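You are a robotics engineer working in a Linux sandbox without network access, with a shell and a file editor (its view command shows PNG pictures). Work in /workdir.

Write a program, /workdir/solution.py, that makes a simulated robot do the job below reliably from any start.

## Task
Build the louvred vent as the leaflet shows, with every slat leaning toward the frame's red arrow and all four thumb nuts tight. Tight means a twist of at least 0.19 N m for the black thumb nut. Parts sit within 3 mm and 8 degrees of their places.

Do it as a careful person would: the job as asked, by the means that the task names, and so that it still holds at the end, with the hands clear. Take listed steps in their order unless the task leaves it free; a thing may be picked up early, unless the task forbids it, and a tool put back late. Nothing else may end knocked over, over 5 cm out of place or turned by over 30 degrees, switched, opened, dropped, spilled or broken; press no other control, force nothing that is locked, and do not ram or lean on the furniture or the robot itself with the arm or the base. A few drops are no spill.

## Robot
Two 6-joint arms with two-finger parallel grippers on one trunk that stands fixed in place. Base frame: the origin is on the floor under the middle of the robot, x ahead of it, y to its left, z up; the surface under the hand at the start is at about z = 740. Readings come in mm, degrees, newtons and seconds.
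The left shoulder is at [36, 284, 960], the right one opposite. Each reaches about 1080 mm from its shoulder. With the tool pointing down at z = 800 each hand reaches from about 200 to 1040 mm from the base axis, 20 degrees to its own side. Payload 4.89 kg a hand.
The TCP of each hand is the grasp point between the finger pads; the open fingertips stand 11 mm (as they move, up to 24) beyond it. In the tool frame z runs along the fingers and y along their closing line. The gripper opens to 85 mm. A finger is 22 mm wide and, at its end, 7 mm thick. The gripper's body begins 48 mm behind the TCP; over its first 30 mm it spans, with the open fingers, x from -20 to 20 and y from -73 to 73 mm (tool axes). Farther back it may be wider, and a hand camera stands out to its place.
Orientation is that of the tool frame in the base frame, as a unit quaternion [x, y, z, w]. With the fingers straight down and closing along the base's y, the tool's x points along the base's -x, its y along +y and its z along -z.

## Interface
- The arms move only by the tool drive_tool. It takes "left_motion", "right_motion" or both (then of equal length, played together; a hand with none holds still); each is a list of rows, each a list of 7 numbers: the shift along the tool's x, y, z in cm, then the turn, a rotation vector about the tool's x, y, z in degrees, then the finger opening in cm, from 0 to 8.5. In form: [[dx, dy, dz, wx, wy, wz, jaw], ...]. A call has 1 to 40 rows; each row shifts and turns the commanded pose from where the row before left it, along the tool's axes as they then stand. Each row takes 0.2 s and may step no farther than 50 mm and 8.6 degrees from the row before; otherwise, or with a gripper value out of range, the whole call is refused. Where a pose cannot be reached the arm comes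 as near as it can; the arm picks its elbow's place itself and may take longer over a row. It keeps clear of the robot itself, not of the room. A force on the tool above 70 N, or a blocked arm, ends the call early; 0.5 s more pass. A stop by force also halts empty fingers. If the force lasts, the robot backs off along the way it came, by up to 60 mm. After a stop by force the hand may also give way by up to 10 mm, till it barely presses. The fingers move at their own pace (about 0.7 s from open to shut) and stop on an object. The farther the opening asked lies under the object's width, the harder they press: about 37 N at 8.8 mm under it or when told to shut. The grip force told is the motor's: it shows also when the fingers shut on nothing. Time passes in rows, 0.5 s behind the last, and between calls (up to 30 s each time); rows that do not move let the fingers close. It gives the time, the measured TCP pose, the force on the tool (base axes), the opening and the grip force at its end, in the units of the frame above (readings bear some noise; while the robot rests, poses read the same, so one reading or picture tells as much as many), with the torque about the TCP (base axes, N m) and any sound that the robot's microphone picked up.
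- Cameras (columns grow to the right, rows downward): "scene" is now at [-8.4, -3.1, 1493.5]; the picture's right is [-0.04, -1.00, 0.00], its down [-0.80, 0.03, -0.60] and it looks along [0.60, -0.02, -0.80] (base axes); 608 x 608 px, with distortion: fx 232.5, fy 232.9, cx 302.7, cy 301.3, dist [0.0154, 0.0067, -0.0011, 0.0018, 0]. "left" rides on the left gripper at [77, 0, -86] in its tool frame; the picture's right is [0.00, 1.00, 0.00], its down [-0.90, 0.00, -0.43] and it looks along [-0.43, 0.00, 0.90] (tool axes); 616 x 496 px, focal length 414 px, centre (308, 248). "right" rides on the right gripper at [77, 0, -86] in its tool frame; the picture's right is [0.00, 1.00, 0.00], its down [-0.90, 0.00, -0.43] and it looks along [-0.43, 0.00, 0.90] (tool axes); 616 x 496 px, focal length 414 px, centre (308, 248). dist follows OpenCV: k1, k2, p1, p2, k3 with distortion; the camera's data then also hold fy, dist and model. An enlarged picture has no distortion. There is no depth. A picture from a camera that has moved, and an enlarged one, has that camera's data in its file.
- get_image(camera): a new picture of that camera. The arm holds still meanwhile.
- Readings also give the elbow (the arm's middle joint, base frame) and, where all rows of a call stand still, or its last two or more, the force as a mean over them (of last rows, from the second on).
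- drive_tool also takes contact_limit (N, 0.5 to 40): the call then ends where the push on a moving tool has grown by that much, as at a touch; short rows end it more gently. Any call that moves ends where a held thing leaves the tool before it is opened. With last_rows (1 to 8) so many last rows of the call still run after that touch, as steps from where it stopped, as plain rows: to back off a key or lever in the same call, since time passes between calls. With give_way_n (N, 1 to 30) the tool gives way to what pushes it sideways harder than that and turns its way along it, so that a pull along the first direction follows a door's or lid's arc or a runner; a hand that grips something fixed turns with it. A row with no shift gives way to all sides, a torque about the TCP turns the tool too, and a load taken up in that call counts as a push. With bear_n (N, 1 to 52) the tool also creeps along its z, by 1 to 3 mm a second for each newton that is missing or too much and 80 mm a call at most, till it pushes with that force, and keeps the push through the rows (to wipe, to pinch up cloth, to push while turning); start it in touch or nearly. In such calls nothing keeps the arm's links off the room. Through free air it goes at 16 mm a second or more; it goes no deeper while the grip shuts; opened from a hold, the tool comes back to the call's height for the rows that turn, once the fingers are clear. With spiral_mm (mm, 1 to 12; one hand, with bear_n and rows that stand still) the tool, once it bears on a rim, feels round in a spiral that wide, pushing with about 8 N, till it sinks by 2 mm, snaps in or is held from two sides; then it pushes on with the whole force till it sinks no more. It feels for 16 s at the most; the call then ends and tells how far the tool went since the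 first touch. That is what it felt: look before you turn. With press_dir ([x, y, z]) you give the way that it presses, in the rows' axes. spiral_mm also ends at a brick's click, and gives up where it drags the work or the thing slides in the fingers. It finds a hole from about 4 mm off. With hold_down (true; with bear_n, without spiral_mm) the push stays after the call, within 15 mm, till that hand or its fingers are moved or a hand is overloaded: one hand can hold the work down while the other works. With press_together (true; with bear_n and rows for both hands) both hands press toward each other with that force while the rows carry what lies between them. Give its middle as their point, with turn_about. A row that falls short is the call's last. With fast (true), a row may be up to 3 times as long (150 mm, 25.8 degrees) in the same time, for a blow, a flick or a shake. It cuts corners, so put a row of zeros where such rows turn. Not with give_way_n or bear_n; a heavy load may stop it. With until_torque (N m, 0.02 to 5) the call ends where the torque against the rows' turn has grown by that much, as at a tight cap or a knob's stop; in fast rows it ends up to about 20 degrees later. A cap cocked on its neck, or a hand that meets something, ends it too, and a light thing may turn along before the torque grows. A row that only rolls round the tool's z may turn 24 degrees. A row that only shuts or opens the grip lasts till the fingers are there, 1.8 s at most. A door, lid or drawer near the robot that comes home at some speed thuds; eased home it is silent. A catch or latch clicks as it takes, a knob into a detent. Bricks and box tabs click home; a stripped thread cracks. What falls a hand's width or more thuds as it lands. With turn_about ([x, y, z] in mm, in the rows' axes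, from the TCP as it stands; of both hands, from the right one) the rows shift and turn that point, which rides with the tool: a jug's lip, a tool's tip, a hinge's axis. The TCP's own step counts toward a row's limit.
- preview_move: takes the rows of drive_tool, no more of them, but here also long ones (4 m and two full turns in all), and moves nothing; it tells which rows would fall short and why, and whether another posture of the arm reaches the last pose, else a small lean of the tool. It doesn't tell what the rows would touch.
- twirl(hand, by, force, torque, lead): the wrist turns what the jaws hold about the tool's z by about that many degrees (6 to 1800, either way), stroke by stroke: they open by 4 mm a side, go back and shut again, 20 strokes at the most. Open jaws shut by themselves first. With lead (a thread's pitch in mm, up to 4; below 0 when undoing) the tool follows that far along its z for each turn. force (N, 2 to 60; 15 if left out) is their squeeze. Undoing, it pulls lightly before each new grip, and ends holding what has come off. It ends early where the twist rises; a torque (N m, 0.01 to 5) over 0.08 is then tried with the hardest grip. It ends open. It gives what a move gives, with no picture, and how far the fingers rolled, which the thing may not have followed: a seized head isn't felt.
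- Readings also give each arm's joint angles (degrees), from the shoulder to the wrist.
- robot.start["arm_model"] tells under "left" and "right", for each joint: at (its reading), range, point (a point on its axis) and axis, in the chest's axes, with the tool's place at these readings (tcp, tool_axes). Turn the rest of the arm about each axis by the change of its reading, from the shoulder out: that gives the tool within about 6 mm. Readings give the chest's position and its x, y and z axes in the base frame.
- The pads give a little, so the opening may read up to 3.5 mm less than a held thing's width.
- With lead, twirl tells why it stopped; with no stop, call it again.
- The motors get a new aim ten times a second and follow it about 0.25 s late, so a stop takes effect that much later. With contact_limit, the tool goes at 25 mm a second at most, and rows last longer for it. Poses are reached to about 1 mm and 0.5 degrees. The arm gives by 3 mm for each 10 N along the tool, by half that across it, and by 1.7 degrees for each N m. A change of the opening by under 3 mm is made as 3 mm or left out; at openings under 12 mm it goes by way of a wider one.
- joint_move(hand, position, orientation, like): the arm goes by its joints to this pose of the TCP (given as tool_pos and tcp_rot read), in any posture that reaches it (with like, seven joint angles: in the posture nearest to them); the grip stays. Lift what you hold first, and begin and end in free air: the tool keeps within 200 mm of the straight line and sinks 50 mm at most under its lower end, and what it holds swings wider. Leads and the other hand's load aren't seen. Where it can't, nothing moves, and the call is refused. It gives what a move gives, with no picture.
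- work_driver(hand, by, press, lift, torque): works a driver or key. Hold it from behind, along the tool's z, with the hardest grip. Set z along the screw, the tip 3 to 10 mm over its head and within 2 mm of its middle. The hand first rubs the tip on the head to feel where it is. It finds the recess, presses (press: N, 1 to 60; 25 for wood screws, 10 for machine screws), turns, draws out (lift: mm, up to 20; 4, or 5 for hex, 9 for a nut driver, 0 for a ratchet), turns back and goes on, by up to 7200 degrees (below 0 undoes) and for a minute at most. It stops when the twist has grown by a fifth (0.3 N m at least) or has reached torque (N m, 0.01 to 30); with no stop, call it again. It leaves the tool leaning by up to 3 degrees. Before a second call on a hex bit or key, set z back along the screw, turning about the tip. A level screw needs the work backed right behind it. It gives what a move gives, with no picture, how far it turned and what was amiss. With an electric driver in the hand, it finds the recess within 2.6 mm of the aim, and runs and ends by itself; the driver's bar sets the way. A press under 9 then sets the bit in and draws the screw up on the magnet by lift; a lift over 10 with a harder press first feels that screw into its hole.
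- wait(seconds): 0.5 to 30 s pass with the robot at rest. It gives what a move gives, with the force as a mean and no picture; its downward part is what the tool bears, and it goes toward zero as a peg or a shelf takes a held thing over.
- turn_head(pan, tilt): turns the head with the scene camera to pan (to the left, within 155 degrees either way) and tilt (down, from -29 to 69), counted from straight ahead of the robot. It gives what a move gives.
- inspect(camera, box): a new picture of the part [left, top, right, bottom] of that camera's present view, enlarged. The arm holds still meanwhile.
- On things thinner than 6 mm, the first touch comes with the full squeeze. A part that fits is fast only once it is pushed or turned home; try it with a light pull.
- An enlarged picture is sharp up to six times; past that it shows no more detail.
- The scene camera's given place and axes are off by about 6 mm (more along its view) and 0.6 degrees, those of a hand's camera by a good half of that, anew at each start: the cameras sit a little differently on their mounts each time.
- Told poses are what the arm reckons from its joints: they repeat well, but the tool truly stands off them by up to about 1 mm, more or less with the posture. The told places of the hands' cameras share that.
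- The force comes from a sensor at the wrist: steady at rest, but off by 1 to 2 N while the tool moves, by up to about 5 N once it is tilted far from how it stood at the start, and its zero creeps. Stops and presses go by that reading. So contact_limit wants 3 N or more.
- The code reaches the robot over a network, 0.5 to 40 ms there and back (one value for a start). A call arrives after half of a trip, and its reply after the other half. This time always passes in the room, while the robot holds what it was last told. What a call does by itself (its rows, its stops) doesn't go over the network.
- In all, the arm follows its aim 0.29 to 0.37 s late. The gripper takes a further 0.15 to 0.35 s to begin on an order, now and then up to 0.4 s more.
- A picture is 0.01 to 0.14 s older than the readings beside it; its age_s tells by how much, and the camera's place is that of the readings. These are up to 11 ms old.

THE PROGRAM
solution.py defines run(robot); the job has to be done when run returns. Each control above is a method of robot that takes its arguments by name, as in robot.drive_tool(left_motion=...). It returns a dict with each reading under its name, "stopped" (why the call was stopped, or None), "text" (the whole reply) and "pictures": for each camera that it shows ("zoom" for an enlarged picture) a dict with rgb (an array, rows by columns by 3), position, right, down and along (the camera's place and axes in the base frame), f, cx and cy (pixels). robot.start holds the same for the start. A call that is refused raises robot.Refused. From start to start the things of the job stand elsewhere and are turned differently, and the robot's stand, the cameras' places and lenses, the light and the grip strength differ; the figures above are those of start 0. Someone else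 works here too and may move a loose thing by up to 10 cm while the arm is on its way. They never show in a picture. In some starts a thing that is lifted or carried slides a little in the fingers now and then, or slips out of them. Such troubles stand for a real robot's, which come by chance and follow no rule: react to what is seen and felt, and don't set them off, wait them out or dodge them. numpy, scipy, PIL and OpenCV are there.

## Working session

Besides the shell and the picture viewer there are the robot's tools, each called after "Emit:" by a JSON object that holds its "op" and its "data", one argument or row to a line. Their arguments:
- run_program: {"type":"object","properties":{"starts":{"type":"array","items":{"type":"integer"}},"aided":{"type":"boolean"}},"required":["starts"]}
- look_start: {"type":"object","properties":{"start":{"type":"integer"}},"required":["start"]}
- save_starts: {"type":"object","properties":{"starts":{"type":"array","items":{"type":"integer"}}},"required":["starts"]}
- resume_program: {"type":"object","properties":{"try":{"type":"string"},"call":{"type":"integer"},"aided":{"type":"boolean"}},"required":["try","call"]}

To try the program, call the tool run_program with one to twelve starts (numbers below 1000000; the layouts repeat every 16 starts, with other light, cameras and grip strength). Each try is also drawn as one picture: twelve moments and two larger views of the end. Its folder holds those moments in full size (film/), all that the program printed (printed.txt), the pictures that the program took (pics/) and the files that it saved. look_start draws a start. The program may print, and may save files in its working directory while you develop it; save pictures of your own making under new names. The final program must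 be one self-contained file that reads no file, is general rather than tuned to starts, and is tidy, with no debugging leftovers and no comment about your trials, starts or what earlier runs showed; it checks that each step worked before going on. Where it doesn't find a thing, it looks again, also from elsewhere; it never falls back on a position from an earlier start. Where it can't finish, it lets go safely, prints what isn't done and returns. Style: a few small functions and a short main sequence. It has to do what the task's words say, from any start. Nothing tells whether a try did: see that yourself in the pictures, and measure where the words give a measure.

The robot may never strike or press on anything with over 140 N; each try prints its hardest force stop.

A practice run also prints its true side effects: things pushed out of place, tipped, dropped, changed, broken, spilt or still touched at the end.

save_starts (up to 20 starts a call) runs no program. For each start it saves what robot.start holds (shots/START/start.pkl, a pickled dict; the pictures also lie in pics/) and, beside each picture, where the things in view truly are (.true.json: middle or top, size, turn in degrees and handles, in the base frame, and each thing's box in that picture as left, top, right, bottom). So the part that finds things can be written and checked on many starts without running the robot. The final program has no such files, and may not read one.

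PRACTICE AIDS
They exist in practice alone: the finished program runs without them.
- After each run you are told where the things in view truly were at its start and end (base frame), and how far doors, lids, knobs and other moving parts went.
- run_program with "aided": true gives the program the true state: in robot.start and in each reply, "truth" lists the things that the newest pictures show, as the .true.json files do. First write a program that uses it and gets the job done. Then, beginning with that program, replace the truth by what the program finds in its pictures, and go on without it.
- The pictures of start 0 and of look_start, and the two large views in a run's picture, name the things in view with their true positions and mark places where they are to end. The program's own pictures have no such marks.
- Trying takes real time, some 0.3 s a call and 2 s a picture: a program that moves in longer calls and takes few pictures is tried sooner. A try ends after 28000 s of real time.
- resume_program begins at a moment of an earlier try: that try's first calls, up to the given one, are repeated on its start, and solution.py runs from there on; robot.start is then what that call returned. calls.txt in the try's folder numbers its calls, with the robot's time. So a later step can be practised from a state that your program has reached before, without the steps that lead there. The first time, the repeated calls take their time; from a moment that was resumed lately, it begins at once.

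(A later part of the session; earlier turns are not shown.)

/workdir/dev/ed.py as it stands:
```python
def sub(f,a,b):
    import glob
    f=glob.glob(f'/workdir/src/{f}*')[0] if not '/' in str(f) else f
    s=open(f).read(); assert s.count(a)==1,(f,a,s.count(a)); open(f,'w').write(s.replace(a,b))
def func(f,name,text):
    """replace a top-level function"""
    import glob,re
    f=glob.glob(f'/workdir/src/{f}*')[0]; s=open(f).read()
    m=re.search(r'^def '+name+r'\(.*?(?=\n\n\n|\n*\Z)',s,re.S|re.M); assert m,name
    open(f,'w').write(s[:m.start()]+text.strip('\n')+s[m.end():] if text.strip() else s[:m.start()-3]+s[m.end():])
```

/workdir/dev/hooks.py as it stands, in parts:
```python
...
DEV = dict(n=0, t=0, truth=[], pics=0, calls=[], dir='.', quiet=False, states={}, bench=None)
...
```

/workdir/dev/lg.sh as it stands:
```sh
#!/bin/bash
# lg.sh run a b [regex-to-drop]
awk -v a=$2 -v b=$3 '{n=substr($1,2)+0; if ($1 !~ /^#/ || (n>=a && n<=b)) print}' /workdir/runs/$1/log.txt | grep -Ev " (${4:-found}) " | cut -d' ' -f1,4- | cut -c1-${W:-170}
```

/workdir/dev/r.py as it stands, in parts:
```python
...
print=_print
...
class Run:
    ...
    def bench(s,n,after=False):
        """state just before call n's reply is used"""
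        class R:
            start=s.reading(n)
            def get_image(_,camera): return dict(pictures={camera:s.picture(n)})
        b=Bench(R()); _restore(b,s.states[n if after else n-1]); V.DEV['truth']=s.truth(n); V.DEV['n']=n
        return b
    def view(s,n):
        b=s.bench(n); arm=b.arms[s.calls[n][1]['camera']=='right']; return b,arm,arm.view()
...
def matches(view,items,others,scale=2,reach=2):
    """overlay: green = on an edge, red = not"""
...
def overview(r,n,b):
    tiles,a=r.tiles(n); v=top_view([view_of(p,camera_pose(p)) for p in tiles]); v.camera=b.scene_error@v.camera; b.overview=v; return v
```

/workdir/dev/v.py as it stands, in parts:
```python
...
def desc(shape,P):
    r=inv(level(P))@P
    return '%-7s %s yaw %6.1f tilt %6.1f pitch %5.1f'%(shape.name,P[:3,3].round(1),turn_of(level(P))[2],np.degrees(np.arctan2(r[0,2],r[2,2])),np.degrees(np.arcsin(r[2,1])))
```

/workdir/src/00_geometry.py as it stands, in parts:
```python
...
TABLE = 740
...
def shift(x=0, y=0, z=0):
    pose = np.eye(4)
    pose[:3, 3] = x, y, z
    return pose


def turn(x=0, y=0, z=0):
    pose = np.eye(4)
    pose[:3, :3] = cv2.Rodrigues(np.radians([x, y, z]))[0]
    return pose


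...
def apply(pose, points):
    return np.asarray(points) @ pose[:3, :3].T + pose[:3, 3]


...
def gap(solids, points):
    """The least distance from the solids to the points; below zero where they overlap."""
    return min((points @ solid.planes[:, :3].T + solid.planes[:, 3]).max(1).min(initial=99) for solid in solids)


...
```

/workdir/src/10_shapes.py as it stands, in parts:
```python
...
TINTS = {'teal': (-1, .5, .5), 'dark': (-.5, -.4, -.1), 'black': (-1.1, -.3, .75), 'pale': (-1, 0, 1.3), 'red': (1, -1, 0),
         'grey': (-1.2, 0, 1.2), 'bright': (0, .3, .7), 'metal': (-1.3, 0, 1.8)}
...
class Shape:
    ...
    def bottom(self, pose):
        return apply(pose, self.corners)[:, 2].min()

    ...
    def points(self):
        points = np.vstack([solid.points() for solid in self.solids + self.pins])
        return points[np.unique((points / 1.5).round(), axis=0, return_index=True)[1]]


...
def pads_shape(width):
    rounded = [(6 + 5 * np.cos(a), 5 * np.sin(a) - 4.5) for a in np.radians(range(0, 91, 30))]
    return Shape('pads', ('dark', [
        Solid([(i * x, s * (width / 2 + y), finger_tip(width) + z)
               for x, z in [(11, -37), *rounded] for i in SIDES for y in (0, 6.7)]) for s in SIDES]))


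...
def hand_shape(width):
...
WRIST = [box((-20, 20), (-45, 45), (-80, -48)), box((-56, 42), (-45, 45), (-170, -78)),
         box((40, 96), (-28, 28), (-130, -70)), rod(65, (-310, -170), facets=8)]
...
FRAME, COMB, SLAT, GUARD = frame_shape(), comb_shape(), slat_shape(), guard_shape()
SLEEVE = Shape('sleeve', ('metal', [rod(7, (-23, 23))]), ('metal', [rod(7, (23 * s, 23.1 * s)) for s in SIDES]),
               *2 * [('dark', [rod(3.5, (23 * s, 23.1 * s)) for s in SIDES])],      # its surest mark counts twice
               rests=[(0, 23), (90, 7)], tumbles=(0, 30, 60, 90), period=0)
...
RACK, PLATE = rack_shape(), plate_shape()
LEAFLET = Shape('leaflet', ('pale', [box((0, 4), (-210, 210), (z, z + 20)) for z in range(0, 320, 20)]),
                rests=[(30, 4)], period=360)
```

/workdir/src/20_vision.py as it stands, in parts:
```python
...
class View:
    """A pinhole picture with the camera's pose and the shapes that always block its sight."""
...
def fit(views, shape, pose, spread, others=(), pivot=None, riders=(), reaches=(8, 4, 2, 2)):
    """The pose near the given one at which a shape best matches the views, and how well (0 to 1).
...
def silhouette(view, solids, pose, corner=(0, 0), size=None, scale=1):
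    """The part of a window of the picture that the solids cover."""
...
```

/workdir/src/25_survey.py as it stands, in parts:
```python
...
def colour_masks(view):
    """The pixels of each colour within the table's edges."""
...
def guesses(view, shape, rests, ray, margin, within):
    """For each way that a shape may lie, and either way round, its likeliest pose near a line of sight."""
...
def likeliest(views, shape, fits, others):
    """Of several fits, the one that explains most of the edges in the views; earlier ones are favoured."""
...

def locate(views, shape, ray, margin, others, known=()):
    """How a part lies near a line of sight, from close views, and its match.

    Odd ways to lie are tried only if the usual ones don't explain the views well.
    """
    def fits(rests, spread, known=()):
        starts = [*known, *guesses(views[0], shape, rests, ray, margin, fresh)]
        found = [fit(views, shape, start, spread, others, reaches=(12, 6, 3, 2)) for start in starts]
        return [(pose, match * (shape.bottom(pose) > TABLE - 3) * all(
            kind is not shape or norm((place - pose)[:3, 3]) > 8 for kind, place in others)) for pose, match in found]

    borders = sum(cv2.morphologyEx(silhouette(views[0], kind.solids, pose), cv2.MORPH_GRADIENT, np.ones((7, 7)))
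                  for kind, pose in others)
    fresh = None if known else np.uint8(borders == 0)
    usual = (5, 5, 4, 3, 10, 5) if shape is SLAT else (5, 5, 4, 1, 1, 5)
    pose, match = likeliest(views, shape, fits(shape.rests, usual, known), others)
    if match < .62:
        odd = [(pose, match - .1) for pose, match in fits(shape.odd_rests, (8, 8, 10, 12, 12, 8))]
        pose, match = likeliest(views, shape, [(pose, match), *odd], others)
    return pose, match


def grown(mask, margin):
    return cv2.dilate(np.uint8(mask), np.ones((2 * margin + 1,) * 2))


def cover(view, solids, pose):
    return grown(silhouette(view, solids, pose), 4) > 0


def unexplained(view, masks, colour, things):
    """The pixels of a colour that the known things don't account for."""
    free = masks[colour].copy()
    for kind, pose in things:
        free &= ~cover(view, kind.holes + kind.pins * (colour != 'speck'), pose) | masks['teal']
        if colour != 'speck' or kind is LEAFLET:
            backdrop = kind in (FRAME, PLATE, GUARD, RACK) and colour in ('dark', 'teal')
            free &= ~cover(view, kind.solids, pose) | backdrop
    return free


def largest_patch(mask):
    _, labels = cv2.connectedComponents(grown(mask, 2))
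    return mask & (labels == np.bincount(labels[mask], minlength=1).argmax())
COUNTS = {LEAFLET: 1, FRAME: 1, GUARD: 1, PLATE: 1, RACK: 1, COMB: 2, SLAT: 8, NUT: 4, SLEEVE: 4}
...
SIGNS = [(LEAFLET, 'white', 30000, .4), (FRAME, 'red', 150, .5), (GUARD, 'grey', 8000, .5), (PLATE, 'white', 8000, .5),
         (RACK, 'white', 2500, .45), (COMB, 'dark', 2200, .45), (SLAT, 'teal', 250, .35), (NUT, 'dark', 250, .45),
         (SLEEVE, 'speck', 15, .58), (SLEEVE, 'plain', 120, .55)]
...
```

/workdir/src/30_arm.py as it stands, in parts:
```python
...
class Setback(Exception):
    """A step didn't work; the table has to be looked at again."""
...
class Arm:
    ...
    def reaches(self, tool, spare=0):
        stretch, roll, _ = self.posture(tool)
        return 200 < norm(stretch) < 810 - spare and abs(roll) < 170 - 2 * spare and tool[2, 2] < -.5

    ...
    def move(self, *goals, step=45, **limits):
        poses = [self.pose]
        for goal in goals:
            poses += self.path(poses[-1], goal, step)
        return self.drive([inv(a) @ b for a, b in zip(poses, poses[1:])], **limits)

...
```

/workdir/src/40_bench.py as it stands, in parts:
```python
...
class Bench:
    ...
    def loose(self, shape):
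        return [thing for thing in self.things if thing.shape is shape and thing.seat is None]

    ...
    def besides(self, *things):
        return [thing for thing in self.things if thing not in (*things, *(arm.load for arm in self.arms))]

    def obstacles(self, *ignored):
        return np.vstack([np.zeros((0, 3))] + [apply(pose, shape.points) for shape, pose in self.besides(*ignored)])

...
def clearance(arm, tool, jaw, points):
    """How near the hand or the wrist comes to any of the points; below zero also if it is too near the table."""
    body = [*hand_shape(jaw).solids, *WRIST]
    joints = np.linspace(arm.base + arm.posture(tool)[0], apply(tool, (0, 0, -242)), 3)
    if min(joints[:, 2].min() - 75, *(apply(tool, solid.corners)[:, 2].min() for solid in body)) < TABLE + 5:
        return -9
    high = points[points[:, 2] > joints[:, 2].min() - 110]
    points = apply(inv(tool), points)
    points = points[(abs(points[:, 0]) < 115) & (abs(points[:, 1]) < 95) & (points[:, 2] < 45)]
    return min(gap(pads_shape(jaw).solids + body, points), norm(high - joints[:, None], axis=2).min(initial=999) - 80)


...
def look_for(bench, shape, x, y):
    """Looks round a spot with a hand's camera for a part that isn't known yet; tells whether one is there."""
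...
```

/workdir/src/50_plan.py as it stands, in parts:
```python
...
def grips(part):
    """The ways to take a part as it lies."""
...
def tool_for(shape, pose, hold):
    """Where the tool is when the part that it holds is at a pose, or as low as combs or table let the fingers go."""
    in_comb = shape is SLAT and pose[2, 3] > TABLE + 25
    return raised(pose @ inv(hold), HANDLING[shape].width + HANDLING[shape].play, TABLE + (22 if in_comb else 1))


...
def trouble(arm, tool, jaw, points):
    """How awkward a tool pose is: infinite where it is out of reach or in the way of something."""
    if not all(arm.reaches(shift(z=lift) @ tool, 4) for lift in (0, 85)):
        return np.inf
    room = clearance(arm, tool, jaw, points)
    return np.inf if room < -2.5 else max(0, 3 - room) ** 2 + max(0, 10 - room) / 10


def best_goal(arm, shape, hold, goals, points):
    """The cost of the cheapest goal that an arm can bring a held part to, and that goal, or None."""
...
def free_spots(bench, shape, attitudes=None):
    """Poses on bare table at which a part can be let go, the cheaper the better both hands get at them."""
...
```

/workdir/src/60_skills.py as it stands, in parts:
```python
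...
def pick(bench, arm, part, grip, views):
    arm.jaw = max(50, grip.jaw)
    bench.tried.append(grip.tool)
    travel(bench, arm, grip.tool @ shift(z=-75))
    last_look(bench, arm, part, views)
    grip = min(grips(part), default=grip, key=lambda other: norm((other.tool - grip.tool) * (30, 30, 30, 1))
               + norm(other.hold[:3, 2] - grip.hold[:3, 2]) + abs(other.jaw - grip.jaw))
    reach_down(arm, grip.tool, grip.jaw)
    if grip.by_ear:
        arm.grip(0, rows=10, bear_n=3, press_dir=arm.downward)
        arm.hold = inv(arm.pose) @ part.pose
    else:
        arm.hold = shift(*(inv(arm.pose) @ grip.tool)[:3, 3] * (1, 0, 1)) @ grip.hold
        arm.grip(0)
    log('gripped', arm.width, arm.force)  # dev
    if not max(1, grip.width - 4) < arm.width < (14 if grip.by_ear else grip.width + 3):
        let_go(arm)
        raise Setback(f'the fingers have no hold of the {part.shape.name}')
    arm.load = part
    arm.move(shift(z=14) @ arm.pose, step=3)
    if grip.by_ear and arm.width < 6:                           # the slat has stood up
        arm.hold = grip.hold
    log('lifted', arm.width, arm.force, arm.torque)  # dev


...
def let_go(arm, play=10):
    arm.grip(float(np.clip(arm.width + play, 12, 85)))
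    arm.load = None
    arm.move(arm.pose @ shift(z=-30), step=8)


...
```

View /workdir/tmp/a.png

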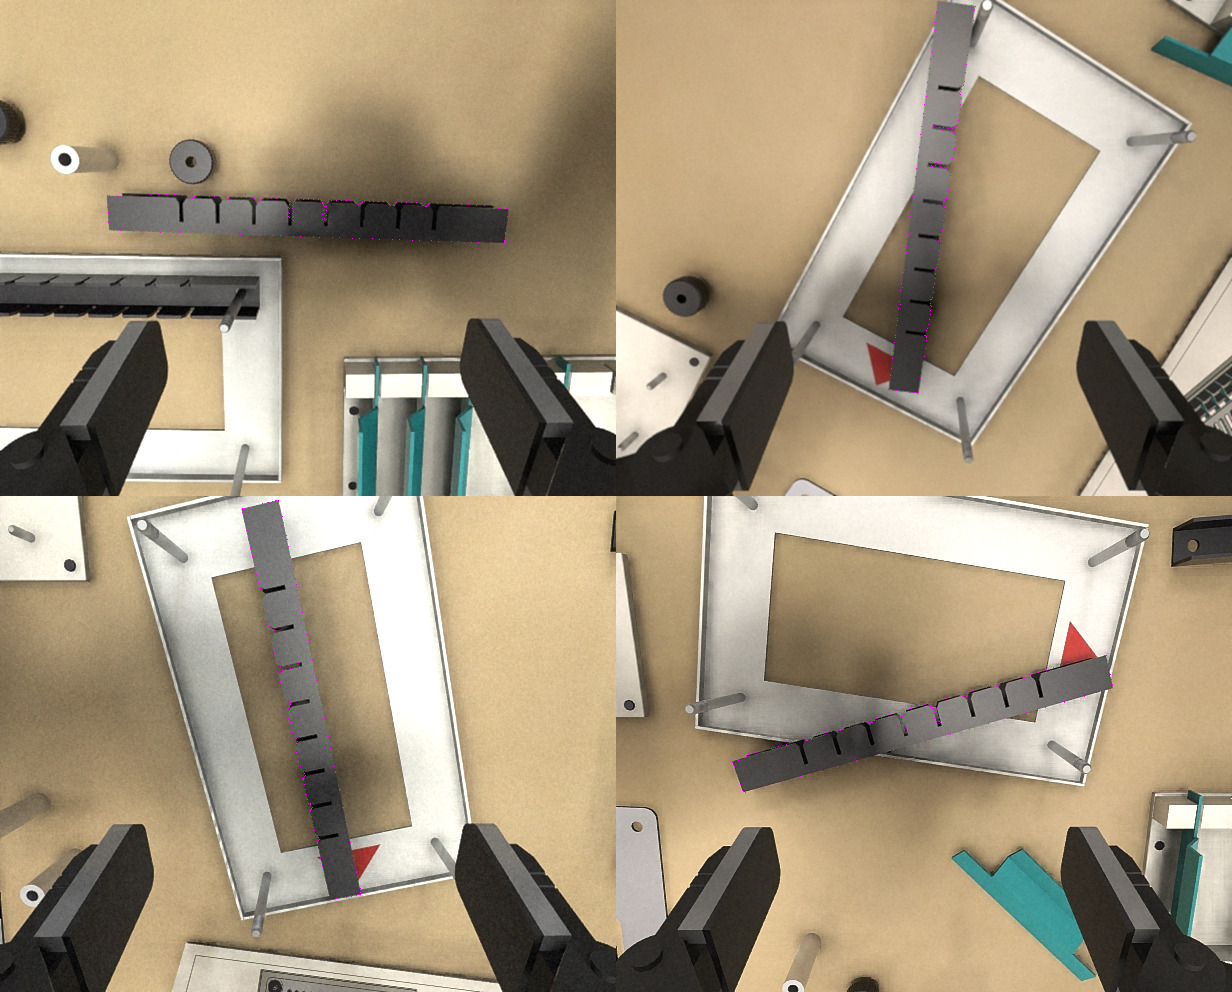

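```bash
cd /workdir/dev && export OMP_NUM_THREADS=1; cat t24.py; python - <<'E'
from r import *
r=Run('022_start211'); n=105; b=r.bench(n,True); overview(r,n,b)
part=min(b.loose(COMB),key=lambda t:t.pose[2,2]); G=list(grips(part)); print(len(G)); goals=free_spots(b,COMB); print(len(goals))
g=min(G,key=lambda g:g.cost); O=b.obstacles(part); print(g.hold,g.cost)
for arm in b.arms:
    print(trouble(arm,g.tool,g.jaw,O),clearance(arm,g.tool,g.jaw,apply(part.pose,COMB.points)),best_goal(arm,COMB,g.hold,goals,O))
    print(sorted({round(1+goal[2,:3]@g.hold[2,:3],2) for c,goal in goals}))
E
```

```text
from r import *
for a in sys.argv[1:]:
    s,n=a.split(':'); n=int(n); r=Run(s); b=r.bench(n,True); overview(r,n,b)
    shape,seat=empty_seats(b)[0]; print('==',a,shape.name)
    for p in b.loose(shape): log(p)
    t=time.process_time()
    seats=[(0,p) for p in likenesses(shape,b.frame.pose@seat)]; fs=free_spots(b,shape); t1=time.process_time()
    for arm in b.arms:
        if arm.load:
            c,g=best_goal(arm,shape,arm.hold,fs,b.obstacles()); log('held',arm.hold[:3,3],c,g is not None and Thing(shape,g))
    for p in b.loose(shape):
        t2=time.process_time(); w=plan(b,[p],seats+fs,b.arms); print('   %.1fs'%(time.process_time()-t2))
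        if w:
            c,g=best_goal(w[1],shape,w[2].hold,seats+fs,b.obstacles(p)); log('   goal',c,Thing(shape,g),tool_for(shape,g,w[2].hold)[:3,2])
    print('free spots %.1fs'%(t1-t))
396
280
[[ -0.    -1.    -0.   -42.  ]
 [ -0.    -0.    -1.     0.  ]
 [  1.    -0.    -0.    20.13]
 [  0.     0.     0.     1.  ]] 0.055572176859767536
0.0 5.499999999999943 (inf, None)
[np.float64(0.26), np.float64(1.0), np.float64(1.74)]
0.0 5.499999999999943 (inf, None)
[np.float64(0.26), np.float64(1.0), np.float64(1.74)]
```

```bash
cd /workdir/dev && export OMP_NUM_THREADS=1; python - <<'E'
from r import *
r=Run('022_start211'); n=105; b=r.bench(n,True); overview(r,n,b)
part=min(b.loose(COMB),key=lambda t:t.pose[2,2]); G=list(grips(part)); goals=free_spots(b,COMB)
g=min(G,key=lambda g:g.cost); O=b.obstacles(part); arm=b.arms[0]
k=0
for c,goal in goals:
    if 1+goal[2,:3]@g.hold[2,:3]<.5:
        tool=tool_for(COMB,goal,g.hold); k+=1
        if k<4: print(tool[:3,3],tool[:3,2],[arm.reaches(shift(z=l)@tool,4) for l in (0,85)],clearance(arm,tool,28,O),[round(apply(tool,s.corners)[:,2].min()-TABLE,1) for s in [*pads_shape(28).solids,*hand_shape(28).solids,*WRIST]])
E
```

```text
[436.52 118.   772.83] [ 0.67 -0.   -0.74] [np.True_, np.True_] -9 [np.float64(24.2), np.float64(1.0), np.float64(33.1), np.float64(55.7), np.float64(2.6), np.float64(18.8), np.float64(38.4), np.float64(60.7), np.float64(66.1), np.float64(115.7)]
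[463.48 118.   772.83] [-0.67 -0.   -0.74] [np.True_, np.True_] -9 [np.float64(1.0), np.float64(24.2), np.float64(2.6), np.float64(18.8), np.float64(33.1), np.float64(55.7), np.float64(38.4), np.float64(60.7), np.float64(66.1), np.float64(115.7)]
[463.48 202.   772.83] [-0.67  0.   -0.74] [np.True_, np.True_] -9 [np.float64(24.2), np.float64(1.0), np.float64(33.1), np.float64(55.7), np.float64(2.6), np.float64(18.8), np.float64(38.4), np.float64(60.7), np.float64(66.1), np.float64(115.7)]
```

```bash
cd /workdir && W=140 dev/lg.sh 022_start209 80 152 "found|plan|at"; python - <<'E'
import cv2,numpy as np,glob
fs=[f for f in sorted(glob.glob('runs/022_start209/v0*.jpg')) if 85<int(f.split('/v')[1][:4])<125]; print(fs)
ims=[cv2.imread(f)[:496,:616] for f in fs if 'survey' not in f][:4]
cv2.imwrite('tmp/a.png',np.vstack([np.hstack(ims[:2]),np.hstack(ims[2:])]))
E
```

```text
#80 lifted 22.1 [-0.1 -0.1 -1.7] [0.09 0.   0.01]
#81 FORCED DROP comb 28 27 [-0.1  59.24 95.65]
#83 PRINT Looking again: the left hand was stopped on its way: forced drop
#90 look for comb [782.5 -80.5 757.1] yaw -0.1 tilt 0.2 pitch -0.4 (true [ 0.5 -0.5 -6.1] y90 t1) 0.67
#99 overview frame 0.82
#99 survey leaflet:1 frame:1 guard:1 pin plate:1 rack:1 comb:1 slat:8 nut:4 sleeve:4
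#99 ===== comb [ 0. 58. 12.]
#103 inspect comb [782.2 -79.8 756.6] yaw -0.2 tilt -0.4 pitch -0.5 (true [ 0.8 -1.2 -5.6] y90 t1) 0.58
#105 last look comb [783.2 -79.8 752.9] yaw -0.1 tilt 0.5 pitch -0.7 (true [-0.2 -1.2 -1.9] y90 t1) 0.82
#109 gripped 22.1 [ 0.7 -0.3  0.1]
#110 lifted 22.1 [-1.3  0.3 -9.3] [-0.19 -0.48  0.05]
#112 hold 1.2 -0.0 7.5 1.9 24.2 1.7 0.09 0.32 TRUE [ 0.5  0.2 -3.4] tilt 23 height 109
#112 frame 4.4 6.7 -0.0 0.0 0.0 0.5 0.14 frame [731.2 -84.3 740. ] yaw -89.6 tilt 0.0 pitch -0.0 (true [-5.2  5.3  0. ] y-92 t24)
#112 PRINT Looking again: the frame is not where it was
#122 overview frame 0.02
#122 survey leaflet:1 frame:1 guard:1 pin plate:1 rack:1 comb:1 slat:8 nut:4 sleeve:4
#122 set down comb [570. 200. 750.] yaw 0.0 tilt 0.0 pitch 0.0 [-0.04  0.42 -0.91]
#126 stopped [570.3 148.7 783.4] [ 0.5 -1.1 -6.4] 22.4 the force on the tool changed
#127 lowered, short by 8.96 [ 0.8 -0.7 -6.5] [-0.02 -0.26 -0.01]
#139 overview frame 0.02
#139 survey leaflet:1 frame:1 guard:1 pin plate:1 rack:1 comb:1 slat:8 nut:4 sleeve:4
#139 ===== comb [ 0. 58. 12.]
#143 inspect comb [569.8 196.8 757.2] yaw -0.4 tilt -0.4 pitch -0.5 (true [ 1.2  0.2 -5.2] y90 t1) 0.46
#145 last look comb [570.1 197.4 755.3] yaw -0.2 tilt -2.1 pitch -1.3 (true [ 0.9 -0.4 -3.3] y90 t1) 0.72
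#149 gripped 22.1 [ 1.  -0.1  1.1]
#150 lifted 22.4 [ 0.5 -0.7 -7.8] [-0.14 -0.38 -0.02]
#151 stopped [635.1  95.5 863.8] [-0.3  1.8  0.9] 0.0 the held thing left the tool;
#151 PRINT Looking again: the left hand was stopped on its way: stopped in row 11 (left hand): the held thing left the tool; the commanded p
['runs/022_start209/v0090_lookfor.jpg', 'runs/022_start209/v0099_survey.jpg', 'runs/022_start209/v0103_inspect.jpg', 'runs/022_start209/v0105_last.jpg', 'runs/022_start209/v0112_hold.jpg', 'runs/022_start209/v0122_survey.jpg']
```

View /workdir/tmp/a.png

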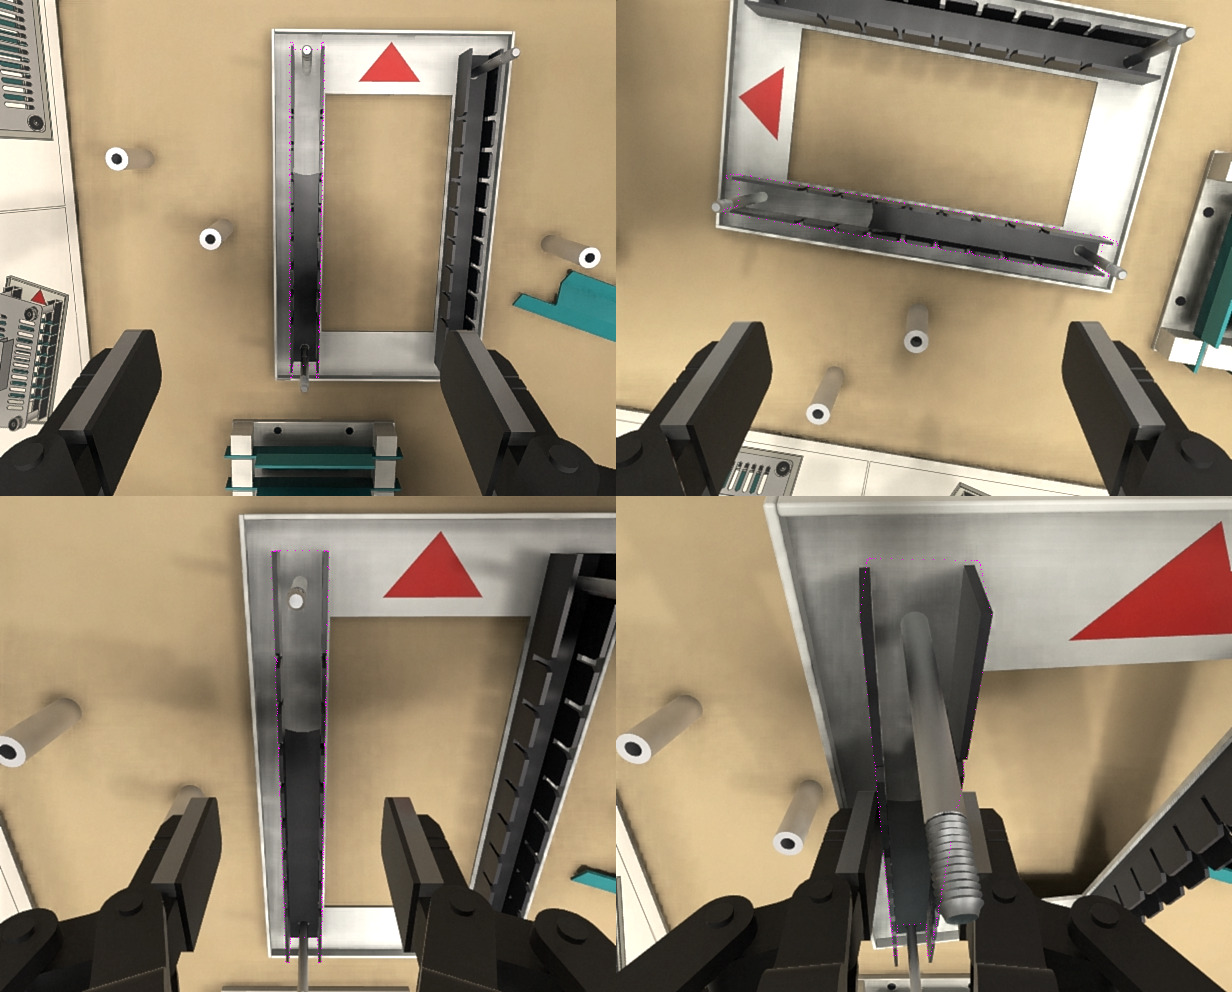

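```bash
cd /workdir && W=140 dev/lg.sh 022_start207 495 746 "plan|survey|overview|=====" | grep -v -E "found (leaf|frame|guard|pin|rack|nut)" | awk '!/look for/ || $NF>0.5 || /true/' | head -60; ls runs/022_start207/v0[5-7]* | grep -v lookfor | tr '\n' ' ' | sed 's#runs/022_start207/##g'
```

```text
#496 at grip [-0.49  0.39 -0.27] [ 0.  -0.1  1.1]
#497 gripped 13.6 [ 0.2 -0.2  0.5]
#498 lifted 13.6 [ 0.1 -1.2  0. ] [ 0.14  0.02 -0.03]
#499 FORCED DROP sleeve 13 22 [ 59.78 -23.22 112.85]
#501 PRINT Looking again: the right hand was stopped on its way: forced drop
#521 look for sleeve [565.7  47.9 768.7] yaw -46.4 tilt 33.7 pitch -1.7 (true [ 9.3 -8.9 -1.7] y86 t0) 0.53
#547 look for sleeve [616.  114.7 764.1] yaw 90.4 tilt 94.8 pitch -0.8 0.70
#551 inspect sleeve [615.7 113.2 765.2] yaw 90.2 tilt 94.8 pitch -0.8 0.59
#553 last look sleeve [615.7 113.2 766.8] yaw 91.7 tilt 95.3 pitch -0.6 0.18
#553 PRINT Looking again: the sleeve is not where it was
#566 look for sleeve [586.4  46.3 780.3] yaw -153.8 tilt 45.2 pitch -6.1 (true [-11.4  -7.3 -13.3] y86 t0) 0.42
#571 look for sleeve [612.5 -94.6 791.4] yaw 92.4 tilt 85.7 pitch -0.0 (true [ -9.5 -10.4   2.6] y-178 t90) 0.50
#583 look for sleeve [ 739.9 -500.3  746.9] yaw 15.7 tilt 89.9 pitch -0.0 0.51
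#592 look for sleeve [615.9 114.6 764.1] yaw -90.1 tilt 84.8 pitch -0.2 0.71
#596 inspect sleeve [615.4 113.9 763.8] yaw -92.1 tilt 84.9 pitch -0.2 0.69
#598 last look sleeve [615.8 113.4 762.2] yaw -90.8 tilt 84.6 pitch -0.3 0.38
#601 at grip [ 0.91 -0.37  0.07] [-0.8  0.8  0.9]
#602 gripped 16.1 [3.1 0.1 0.6]
#603 lifted 16.1 [ 11.6  -7.4 -33.6] [-0.54 -0.38  0.  ]
#604 stopped [616.7  92.7 779.7] [ 3.  -0.1 -0.9] 16.1 the force on the tool passed i
#604 PRINT Looking again: the left hand was stopped on its way: stopped in row 3 (left hand): the force on the tool passed its limit at 70 N
#606 stopped [616.2  92.7 846.8] [-0.4  0.6  0.5] 0.0 the held thing left the tool; 
#606 PRINT Looking again: the left hand was stopped on its way: stopped in row 4 (left hand): the held thing left the tool; the commanded po
#626 look for sleeve [581.8  47.8 769.9] yaw -153.1 tilt 27.4 pitch -15.6 (true [-6.8 -8.8 -2.9] y86 t0) 0.53
#652 look for sleeve [616.  114.6 764.4] yaw 90.1 tilt 96.0 pitch -1.1 0.64
#656 inspect sleeve [615.5 113.4 765.1] yaw 89.9 tilt 95.7 pitch -1.1 0.59
#658 last look sleeve [615.3 113.4 765.7] yaw 91.0 tilt 94.9 pitch -1.0 0.26
#658 PRINT Looking again: the sleeve is not where it was
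#671 look for sleeve [572.1  39.4 778. ] yaw 0.6 tilt -2.0 pitch 6.0 (true [  2.9  -0.4 -11. ] y86 t0) 0.44
#697 look for sleeve [616.2 114.8 763.7] yaw 90.5 tilt 94.1 pitch -0.6 0.68
#701 inspect sleeve [615.6 113.3 763.9] yaw 89.6 tilt 94.0 pitch -0.6 0.67
#703 last look sleeve [615.5 113.3 763.2] yaw 89.8 tilt 93.7 pitch -0.6 0.23
#703 PRINT Looking again: the sleeve is not where it was
#712 found sleeve [616.3 111.6 763.9] yaw 89.6 tilt 94.0 pitch -0.6
#716 inspect sleeve [615.5 113.2 764.7] yaw 90.0 tilt 93.8 pitch -0.6 0.62
#718 last look sleeve [615.  113.4 766.3] yaw 91.0 tilt 93.6 pitch -0.6 0.25
#718 PRINT Looking again: the sleeve is not where it was
#727 found sleeve [615.9 111.7 764.7] yaw 90.0 tilt 93.8 pitch -0.6
#731 inspect sleeve [615.4 113.8 764.3] yaw 88.5 tilt 93.7 pitch -0.6 0.70
#733 last look sleeve [615.7 113.4 763.6] yaw 88.7 tilt 93.7 pitch -0.6 0.38
#736 at grip [-0.45 -0.3   0.55] [-0.5  0.3  1. ]
#737 gripped 16.1 [ 5.6 -0.8  0.9]
#738 lifted 16.1 [ 14.5  -7.4 -35.8] [-0.53 -0.54 -0.08]
#739 stopped [616.9  91.6 782.3] [ 2.8  0.4 -2. ] 16.1 the force on the tool passed i
#739 PRINT Looking again: the left hand was stopped on its way: stopped in row 3 (left hand): the force on the tool passed its limit at 70 N
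#739 set down sleeve [450. -80. 747.] yaw 90.0 tilt 90.0 pitch 0.0 [-0.   -0.56 -0.83]
#740 stopped [617.   92.6 786.3] [ 5.   0.2 -4.5] 15.7 the force on the tool passed i
#742 stopped [617.   92.5 786.3] [3.5 0.3 0.9] 16.1 the force on the tool changed 
#743 lowered, short by 20.04 [4.3 0.9 2.5] [-0.02  0.31  0.15]
#746 PRINT Not done: 1 x sleeve to put in place.
#746 PRINT Not done: 1 x guard to put in place.
#746 PRINT Not done: 4 x nut to put in place.
#746 PRINT Not done: 4 x nut to tighten.
#746 end
v0517_survey.jpg v0551_inspect.jpg v0553_last.jpg v0562_survey.jpg v0596_inspect.jpg v0598_last.jpg v0622_survey.jpg v0656_inspect.jpg v0658_last.jpg v0667_survey.jpg v0701_inspect.jpg v0703_last.jpg v0712_survey.jpg v0716_inspect.jpg v0718_last.jpg v0727_survey.jpg v0731_inspect.jpg v0733_last.jpg 
```

```bash
cd /workdir && ls runs/022_start207/v05[0-2]*; python - <<'E'
import cv2,numpy as np,glob
R='runs/022_start207/'
a=cv2.imread(glob.glob(R+'v050*lookfor.jpg')[0]); b=cv2.imread(R+'v0596_inspect.jpg')[:,:616]; c=cv2.resize(cv2.imread(R+'v0517_survey.jpg')[440:688,630:938],None,fx=2,fy=2)
cv2.imwrite('tmp/a.png',np.vstack([a,np.hstack([b,c])]))
E
```

```text
runs/022_start207/v0508_lookfor.jpg
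runs/022_start207/v0517_survey.jpg
runs/022_start207/v0521_lookfor.jpg
runs/022_start207/v0526_lookfor.jpg
```

View /workdir/tmp/a.png

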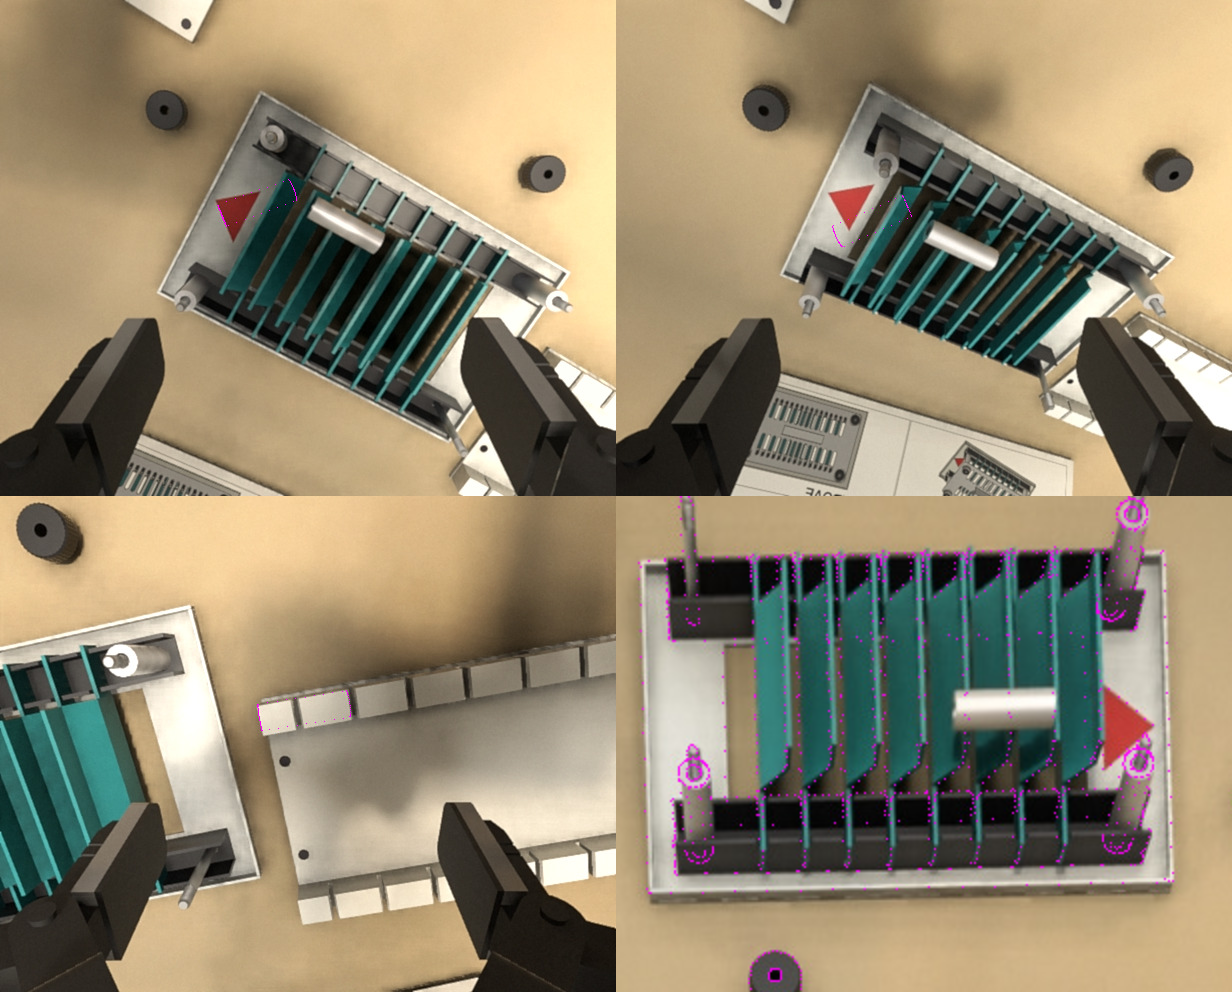

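```bash
cd /workdir && grep -h -E "FORCED" runs/022_start20[05]/log.txt | cut -d' ' -f1,6- | tr '\n' ';'; echo; W=140 dev/lg.sh 022_start200 328 432 "found|plan|at|survey|overview|frame|=====|stopped" | head -24;  W=140 dev/lg.sh 022_start207 345 400 "found|plan|at|survey|overview|frame|=====|stopped" | head -12; cd dev; python - <<'E'
from ed import *
sub('40','< TABLE + 5:','< TABLE + 2:')
sub('60','''    arm.load = part
    arm.move(shift(z=14) @ arm.pose, step=3)
''','''    if arm.move(shift(z=14) @ arm.pose, step=3, contact_limit=15) and arm.width > 1:
        bench.missed.append(part)
        let_go(arm)
        raise Setback(f'what was taken for a {part.shape.name} does not lift')
    arm.load = part
''')
func('25','locate','''
def locate(views, shape, ray, margin, others, known=()):
    """How a part lies near a line of sight, from close views, and its match.

    Odd ways to lie are tried only if the usual ones don't explain the views well.
    """
    def fits(rests, spread, known=()):
        starts = [*known, *(guess for view, within in clues for guess in guesses(view, shape, rests, ray, margin, within))]
        found = [fit(views, shape, start, spread, others, reaches=(12, 6, 3, 2)) for start in starts]
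        return [(pose, match * possible(shape, pose, others)) for pose, match in found]

    clues = [(views[0], None)] if known else novelties(views[0], shape, others)
    usual = (5, 5, 4, 3, 10, 5) if shape is SLAT else (5, 5, 4, 1, 1, 5)
    pose, match = likeliest(views, shape, fits(shape.rests, usual, known), others)
    if match < .62:
        odd = [(pose, match - .1) for pose, match in fits(shape.odd_rests, (8, 8, 10, 12, 12, 8))]
        pose, match = likeliest(views, shape, [(pose, match), *odd], others)
    return pose, match


def possible(shape, pose, others):
    """Whether a pose is neither inside the table or another thing nor that of a known part of the same shape."""
    return shape.bottom(pose) > TABLE - 3 and not any(
        norm((place - pose)[:3, 3]) < 8 * (kind is shape)
        or gap(kind.solids, apply(inv(place) @ pose, shape.points[::5])) < -3 for kind, place in others)


def novelties(view, shape, others):
    """Pictures and masks in which to look for a new part: edges off the known outlines, and its unexplained colour."""
    borders = sum(cv2.morphologyEx(silhouette(view, kind.solids, pose), cv2.MORPH_GRADIENT, np.ones((7, 7)))
                  for kind, pose in others)
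    colour = {kind: colour for kind, colour, *_ in SIGNS}[shape]
    patches = unexplained(view, colour_masks(view), colour, [*others, *view.blockers])
    painted = np.multiply.outer(100 * cv2.medianBlur(np.uint8(patches), 7), TINTS[shape.layers[0][0]])
    return [(view, np.uint8(borders == 0)), (View(painted, view.camera, view.focal, view.centre), None)]
''')
func('25','unexplained','''
def unexplained(view, masks, colour, things):
    """The pixels of a colour that the known things don't account for."""
    free = masks[colour].copy()
    slats = sum(silhouette(view, kind.solids, pose) for kind, pose in things if kind is SLAT) > 0
    for kind, pose in things:
        free &= ~cover(view, kind.holes + kind.pins * (colour != 'speck'), pose) | masks['teal']
        if colour != 'speck' or kind is LEAFLET:
            backdrop = kind in (FRAME, PLATE, GUARD, RACK) and colour in ('dark', 'teal')
            on_slats = kind in (FRAME, COMB, SLAT) and colour == 'plain' and slats & ~masks['dark']
            free &= ~cover(view, kind.solids, pose) | backdrop | on_slats
    return free
''')
E
cat > t29.py <<'E'
# replay look_for
from r import *
V.DEV['quiet']=False
for a in sys.argv[1:]:
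    s,*ns=a.split(':'); r=Run(s)
    L={int(l.split()[0][1:]):l for l in r.log if ' look for ' in l}
    for n in [int(n) for n in ns] or list(L):
        shape={k.name:k for k in COUNTS}[L[n].split()[5]]
        m=n-1
        while r.calls[m][0]!='get_image': m-=1
        v0=r.view(m)[2]; b,arm,v1=r.view(n)
        d=(v0.camera@turn(z=-90)@turn(y=4))[:3,2]; spot=v0.camera[:3,3]+290*d
        V.look_at=lambda *a,**k:[v0,v1]; t=time.process_time(); print(s[-3:],'was',L[n].split()[-1],end=' '); look_for(b,shape,*spot[:2])
E
export OMP_NUM_THREADS=1; python t29.py 022_start207:508:521:526:547:571:583:592 | cut -c1-150
```

```text
#79 comb 22 27 [-68.12  52.22 100.6 ];#143 slat 6 11 [-134.97   18.49  109.72];#328 slat 19 30 [-72.18   5.54 103.61];#515 sleeve 27 31 [ 92.71  27.6  113.2 ];#596 sleeve 19 21 [-89.54  53.46 110.51];#686 nut 8 25 [ 208.76 -189.92   98.09];#746 nut 9 19 [  -5.16 -118.74   98.16];#77 comb 18 20 [-17.76  43.53  99.71];#141 slat 10 11 [-66.48  -0.06  87.69];#229 slat 12 14 [-24.92  -0.15 110.34];#333 slat 14 28 [-229.24  -52.54  110.53];#410 slat 5 18 [-162.53  -21.44  109.89];#507 sleeve 11 28 [  55.45 -126.78  112.88];#602 sleeve 18 23 [105.38 -92.91 113.38];#723 nut 10 21 [ -11.96 -100.44   98.03];
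#328 FORCED DROP slat 19 30 [-72.18   5.54 103.61]
#337 look for slat [805.3 -98.2 772.6] yaw -18.2 tilt 60.3 pitch -22.5 (true [-0.3  0.2  0.4] y-50 t61) 0.69
#350 inspect slat [805.  -98.1 773.6] yaw -18.4 tilt 59.8 pitch -22.7 (true [-0.   0.1 -0.6] y-50 t61) 0.70
#352 last look slat [805.1 -98.1 773.6] yaw -18.4 tilt 60.0 pitch -22.7 (true [-0.1  0.1 -0.6] y-50 t61) 0.88
#356 gripped 4.1 [ 0.2 -0.3  3.1]
#357 lifted 4.1 [ 0.  -0.6 -0.5] [ 0.16  0.01 -0.01]
#359 hold -0.0 -0.1 -0.0 -0.0 0.0 -0.1 0.12 0.12 TRUE [ -6.8  -3.5 -23.2] tilt 25 height 93
#359 PRINT Looking again: the slat sits awry in the fingers
#369 set down slat [610.    0.  756.8] yaw 0.0 tilt 20.0 pitch 0.0 [-0.34  0.   -0.94]
#375 lowered, short by 0.35 [-0.5 -2.1  0.6] [ 0.33 -0.07 -0.14]
#391 inspect slat [623.7   4.2 744. ] yaw 12.9 tilt 65.7 pitch 0.1 (true [ 0.3  0.8 -0. ] y13 t66) 0.89
#393 last look slat [623.6   4.3 744.1] yaw 12.9 tilt 65.9 pitch 0.0 (true [ 0.4  0.7 -0.1] y13 t66) 0.92
#397 gripped 1.9 [-0.2  0.5  2.9]
#398 lifted 1.9 [ 0.3 -0.6 -1. ] [ 0.14  0.06 -0.03]
#400 hold 0.0 0.1 0.9 -0.6 0.0 -0.0 0.67 0.72 TRUE [ 0.7 -0.4 -0.1] tilt 1 height 41
#404 lowered, short by -1.33 [ 1.4 -0.7  7.1] [ 0.09 -0.06  0.03]
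#410 seat [ 1.   -0.5   0.35] [ 0.19  2.8  -0.01] 0.80 slat [ 792.4 -259.5  768.3] yaw -88.9 tilt 2.8 pitch 0.2 (true [ 0.6  0.5 -0.3] y-89 
#415 inspect slat [824.6 226.  768.2] yaw 89.9 tilt 2.7 pitch 0.2 (true [0.4 1.  0.8] y90 t3) 0.77
#417 last look slat [824.9 226.7 769. ] yaw 89.9 tilt 3.2 pitch 0.2 (true [ 0.1  0.3 -0. ] y90 t3) 0.85
#421 gripped 1.9 [1.  0.1 1.2]
#422 lifted 1.9 [ 0.8 -0.3 -0.8] [0.06 0.11 0.  ]
#422 set down slat [650.  160.  756.8] yaw 45.0 tilt 20.0 pitch 0.0 [-0.24 -0.24 -0.94]
#428 lowered, short by 0.69 [1.2 0.3 1.1] [ 0.03  0.18 -0.01]
#431 PRINT Looking again: a slat had to be set down on its way
#348 seat [0.75 0.08 0.5 ] [0.01 2.63 0.23] 0.73 slat [ 638.4 -122.9  768.5] yaw -88.2 tilt 2.6 pitch 0.0 (true [-0.4 -0.1 -0.5] y-88 t3)
#352 inspect slat [674.2 104.1 754.7] yaw -90.0 tilt 101.9 pitch -0.1 (true [-0.2  0.9  0.3] y90 t102) 0.87
#355 last look slat [674.5 104.6 755. ] yaw -90.2 tilt 102.0 pitch -0.5 (true [-0.5  0.4  0. ] y90 t102) 0.87
#359 gripped 13.3 [-0.8  0.4  3.5]
#360 lifted 13.3 [ 0.1 -0.3 -0.8] [0.06 0.09 0.01]
#360 set down slat [490. 120. 759.] yaw 135.0 tilt 135.0 pitch 0.0 [ 0.22 -0.53 -0.82]
#365 lowered, short by -0.80 [ 0.4 -0.3  1. ] [0.03 0.1  0.02]
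#368 PRINT Looking again: a slat had to be set down on its way
#381 inspect slat [502.6 109.3 743.1] yaw 135.7 tilt 65.3 pitch 0.1 (true [0.4 0.7 0.9] y136 t66) 0.90
#383 last look slat [502.8 109.5 743.1] yaw 135.7 tilt 65.4 pitch 0.1 (true [0.2 0.5 0.9] y136 t66) 0.92
#388 gripped 2.4 [1.9 1.  4.5]
#389 lifted 2.1 [ 0.6  0.3 -0.5] [-0.01  0.06 -0.02]
207 was 0.28 #508 0s c12 look for sleeve [574.  -53.4 745.6] yaw 91.3 tilt 90.0 pitch -0.0 0.51
207 was 0.53 #521 0s c24 look for sleeve [602.6 -89.4 790.5] yaw -88.7 tilt 75.0 pitch -1.2 (true [  0.4 -15.6   3.5] y-178 t90) 0.49
207 was 0.42 #526 0s c35 look for sleeve [ 601.4 -106.1  799.2] yaw 89.0 tilt 96.5 pitch -2.0 (true [ 1.6  1.1 -5.2] y-178 t90) 0.60
207 was 0.70 #547 0s c46 look for sleeve [617.9 118.7 783.8] yaw 89.4 tilt 77.6 pitch 0.8 0.29
207 was 0.50 #571 0s c57 look for sleeve [ 607.9 -109.4  769.6] yaw 92.5 tilt 90.9 pitch -0.3 (true [-4.9  4.4 24.4] y-178 t90) 0.51
207 was 0.51 #583 0s c67 look for sleeve [ 691.6 -493.1  755. ] yaw 14.3 tilt 69.3 pitch 2.2 0.40
207 was 0.71 #592 0s c78 look for sleeve [618.2 115.  767.1] yaw 89.9 tilt 93.9 pitch -0.2 0.47
```

```bash
cd /workdir/dev; export OMP_NUM_THREADS=1; python - <<'E'
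from r import *
r=Run('022_start207'); n=508; m=n-1
while r.calls[m][0]!='get_image': m-=1
v0=r.view(m)[2]; b,arm,v1=r.view(n); O=b.besides()
P=shift(603,-105,794)@turn(z=92)@turn(y=90)
P,mt=fit([v0,v1],SLEEVE,P,(8,8,10,12,12,8),O); print(desc(SLEEVE,P),mt,possible(SLEEVE,P,O))
cl=novelties(v0,SLEEVE,O); spot=v0.camera[:3,3]+290*(v0.camera@turn(z=-90)@turn(y=4))[:3,2]
for g in guesses(cl[1][0],SLEEVE,SLEEVE.odd_rests[8:],(spot,spot+(0,0,1)),90,None):
    p,mt=fit([v0,v1],SLEEVE,g,(8,8,10,12,12,8),O,reaches=(12,6,3,2)); print(desc(SLEEVE,g),'->',desc(SLEEVE,p),'%.2f'%mt,possible(SLEEVE,p,O))
a,st=matches(v0,[(SLEEVE,P)],O,2); print(st); c=Image.fromarray(np.uint8(cl[1][0].rgb[...,2]))
im=Image.new('RGB',(1232,496)); im.paste(a.crop((400,200,1016,696)),(0,0)); im.paste(c,(616,0)); im.save('/workdir/tmp/a.png')
E
```

```text
sleeve  [ 603.5 -105.2  794.9] yaw   92.3 tilt   88.6 pitch  -2.7 0.707336611586004 True
sleeve  [583.5 -97.9 807. ] yaw    0.0 tilt    0.0 pitch   0.0 -> sleeve  [585.1 -97.4 805.7] yaw   -0.2 tilt   -2.6 pitch  -0.5 0.34 True
sleeve  [585.1 -78.6 807.4] yaw -172.2 tilt   30.0 pitch   0.0 -> sleeve  [584.5 -78.1 809. ] yaw -170.6 tilt   26.9 pitch  -6.4 0.36 True
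sleeve  [573.7 -95.7 807.4] yaw  -15.7 tilt   30.0 pitch   0.0 -> sleeve  [575.4 -97.5 812.7] yaw  -16.3 tilt   24.8 pitch   0.3 0.30 True
sleeve  [ 576.1 -109.7  801.6] yaw    0.0 tilt   60.0 pitch   0.0 -> sleeve  [ 572.1 -114.1  818.5] yaw    1.1 tilt   60.3 pitch  -1.1 0.48 True
sleeve  [575.2 -72.5 801.6] yaw   93.9 tilt   60.0 pitch   0.0 -> sleeve  [576.8 -84.5 821. ] yaw   91.3 tilt   71.5 pitch   1.7 0.47 True
sleeve  [572.  -92.8 791. ] yaw    0.0 tilt   90.0 pitch   0.0 -> sleeve  [568.5 -97.2 790. ] yaw    2.4 tilt   87.5 pitch  -0.1 0.44 True
sleeve  [588.7 -97.6 791. ] yaw  -93.9 tilt   90.0 pitch   0.0 -> sleeve  [584.5 -99.9 797.6] yaw  -88.7 tilt   90.6 pitch   0.6 0.35 True
['sleeve/metal 47 0.93', 'sleeve/metal 46 0.88', 'sleeve/dark 22 0.39', 'sleeve/dark 22 0.39']
```

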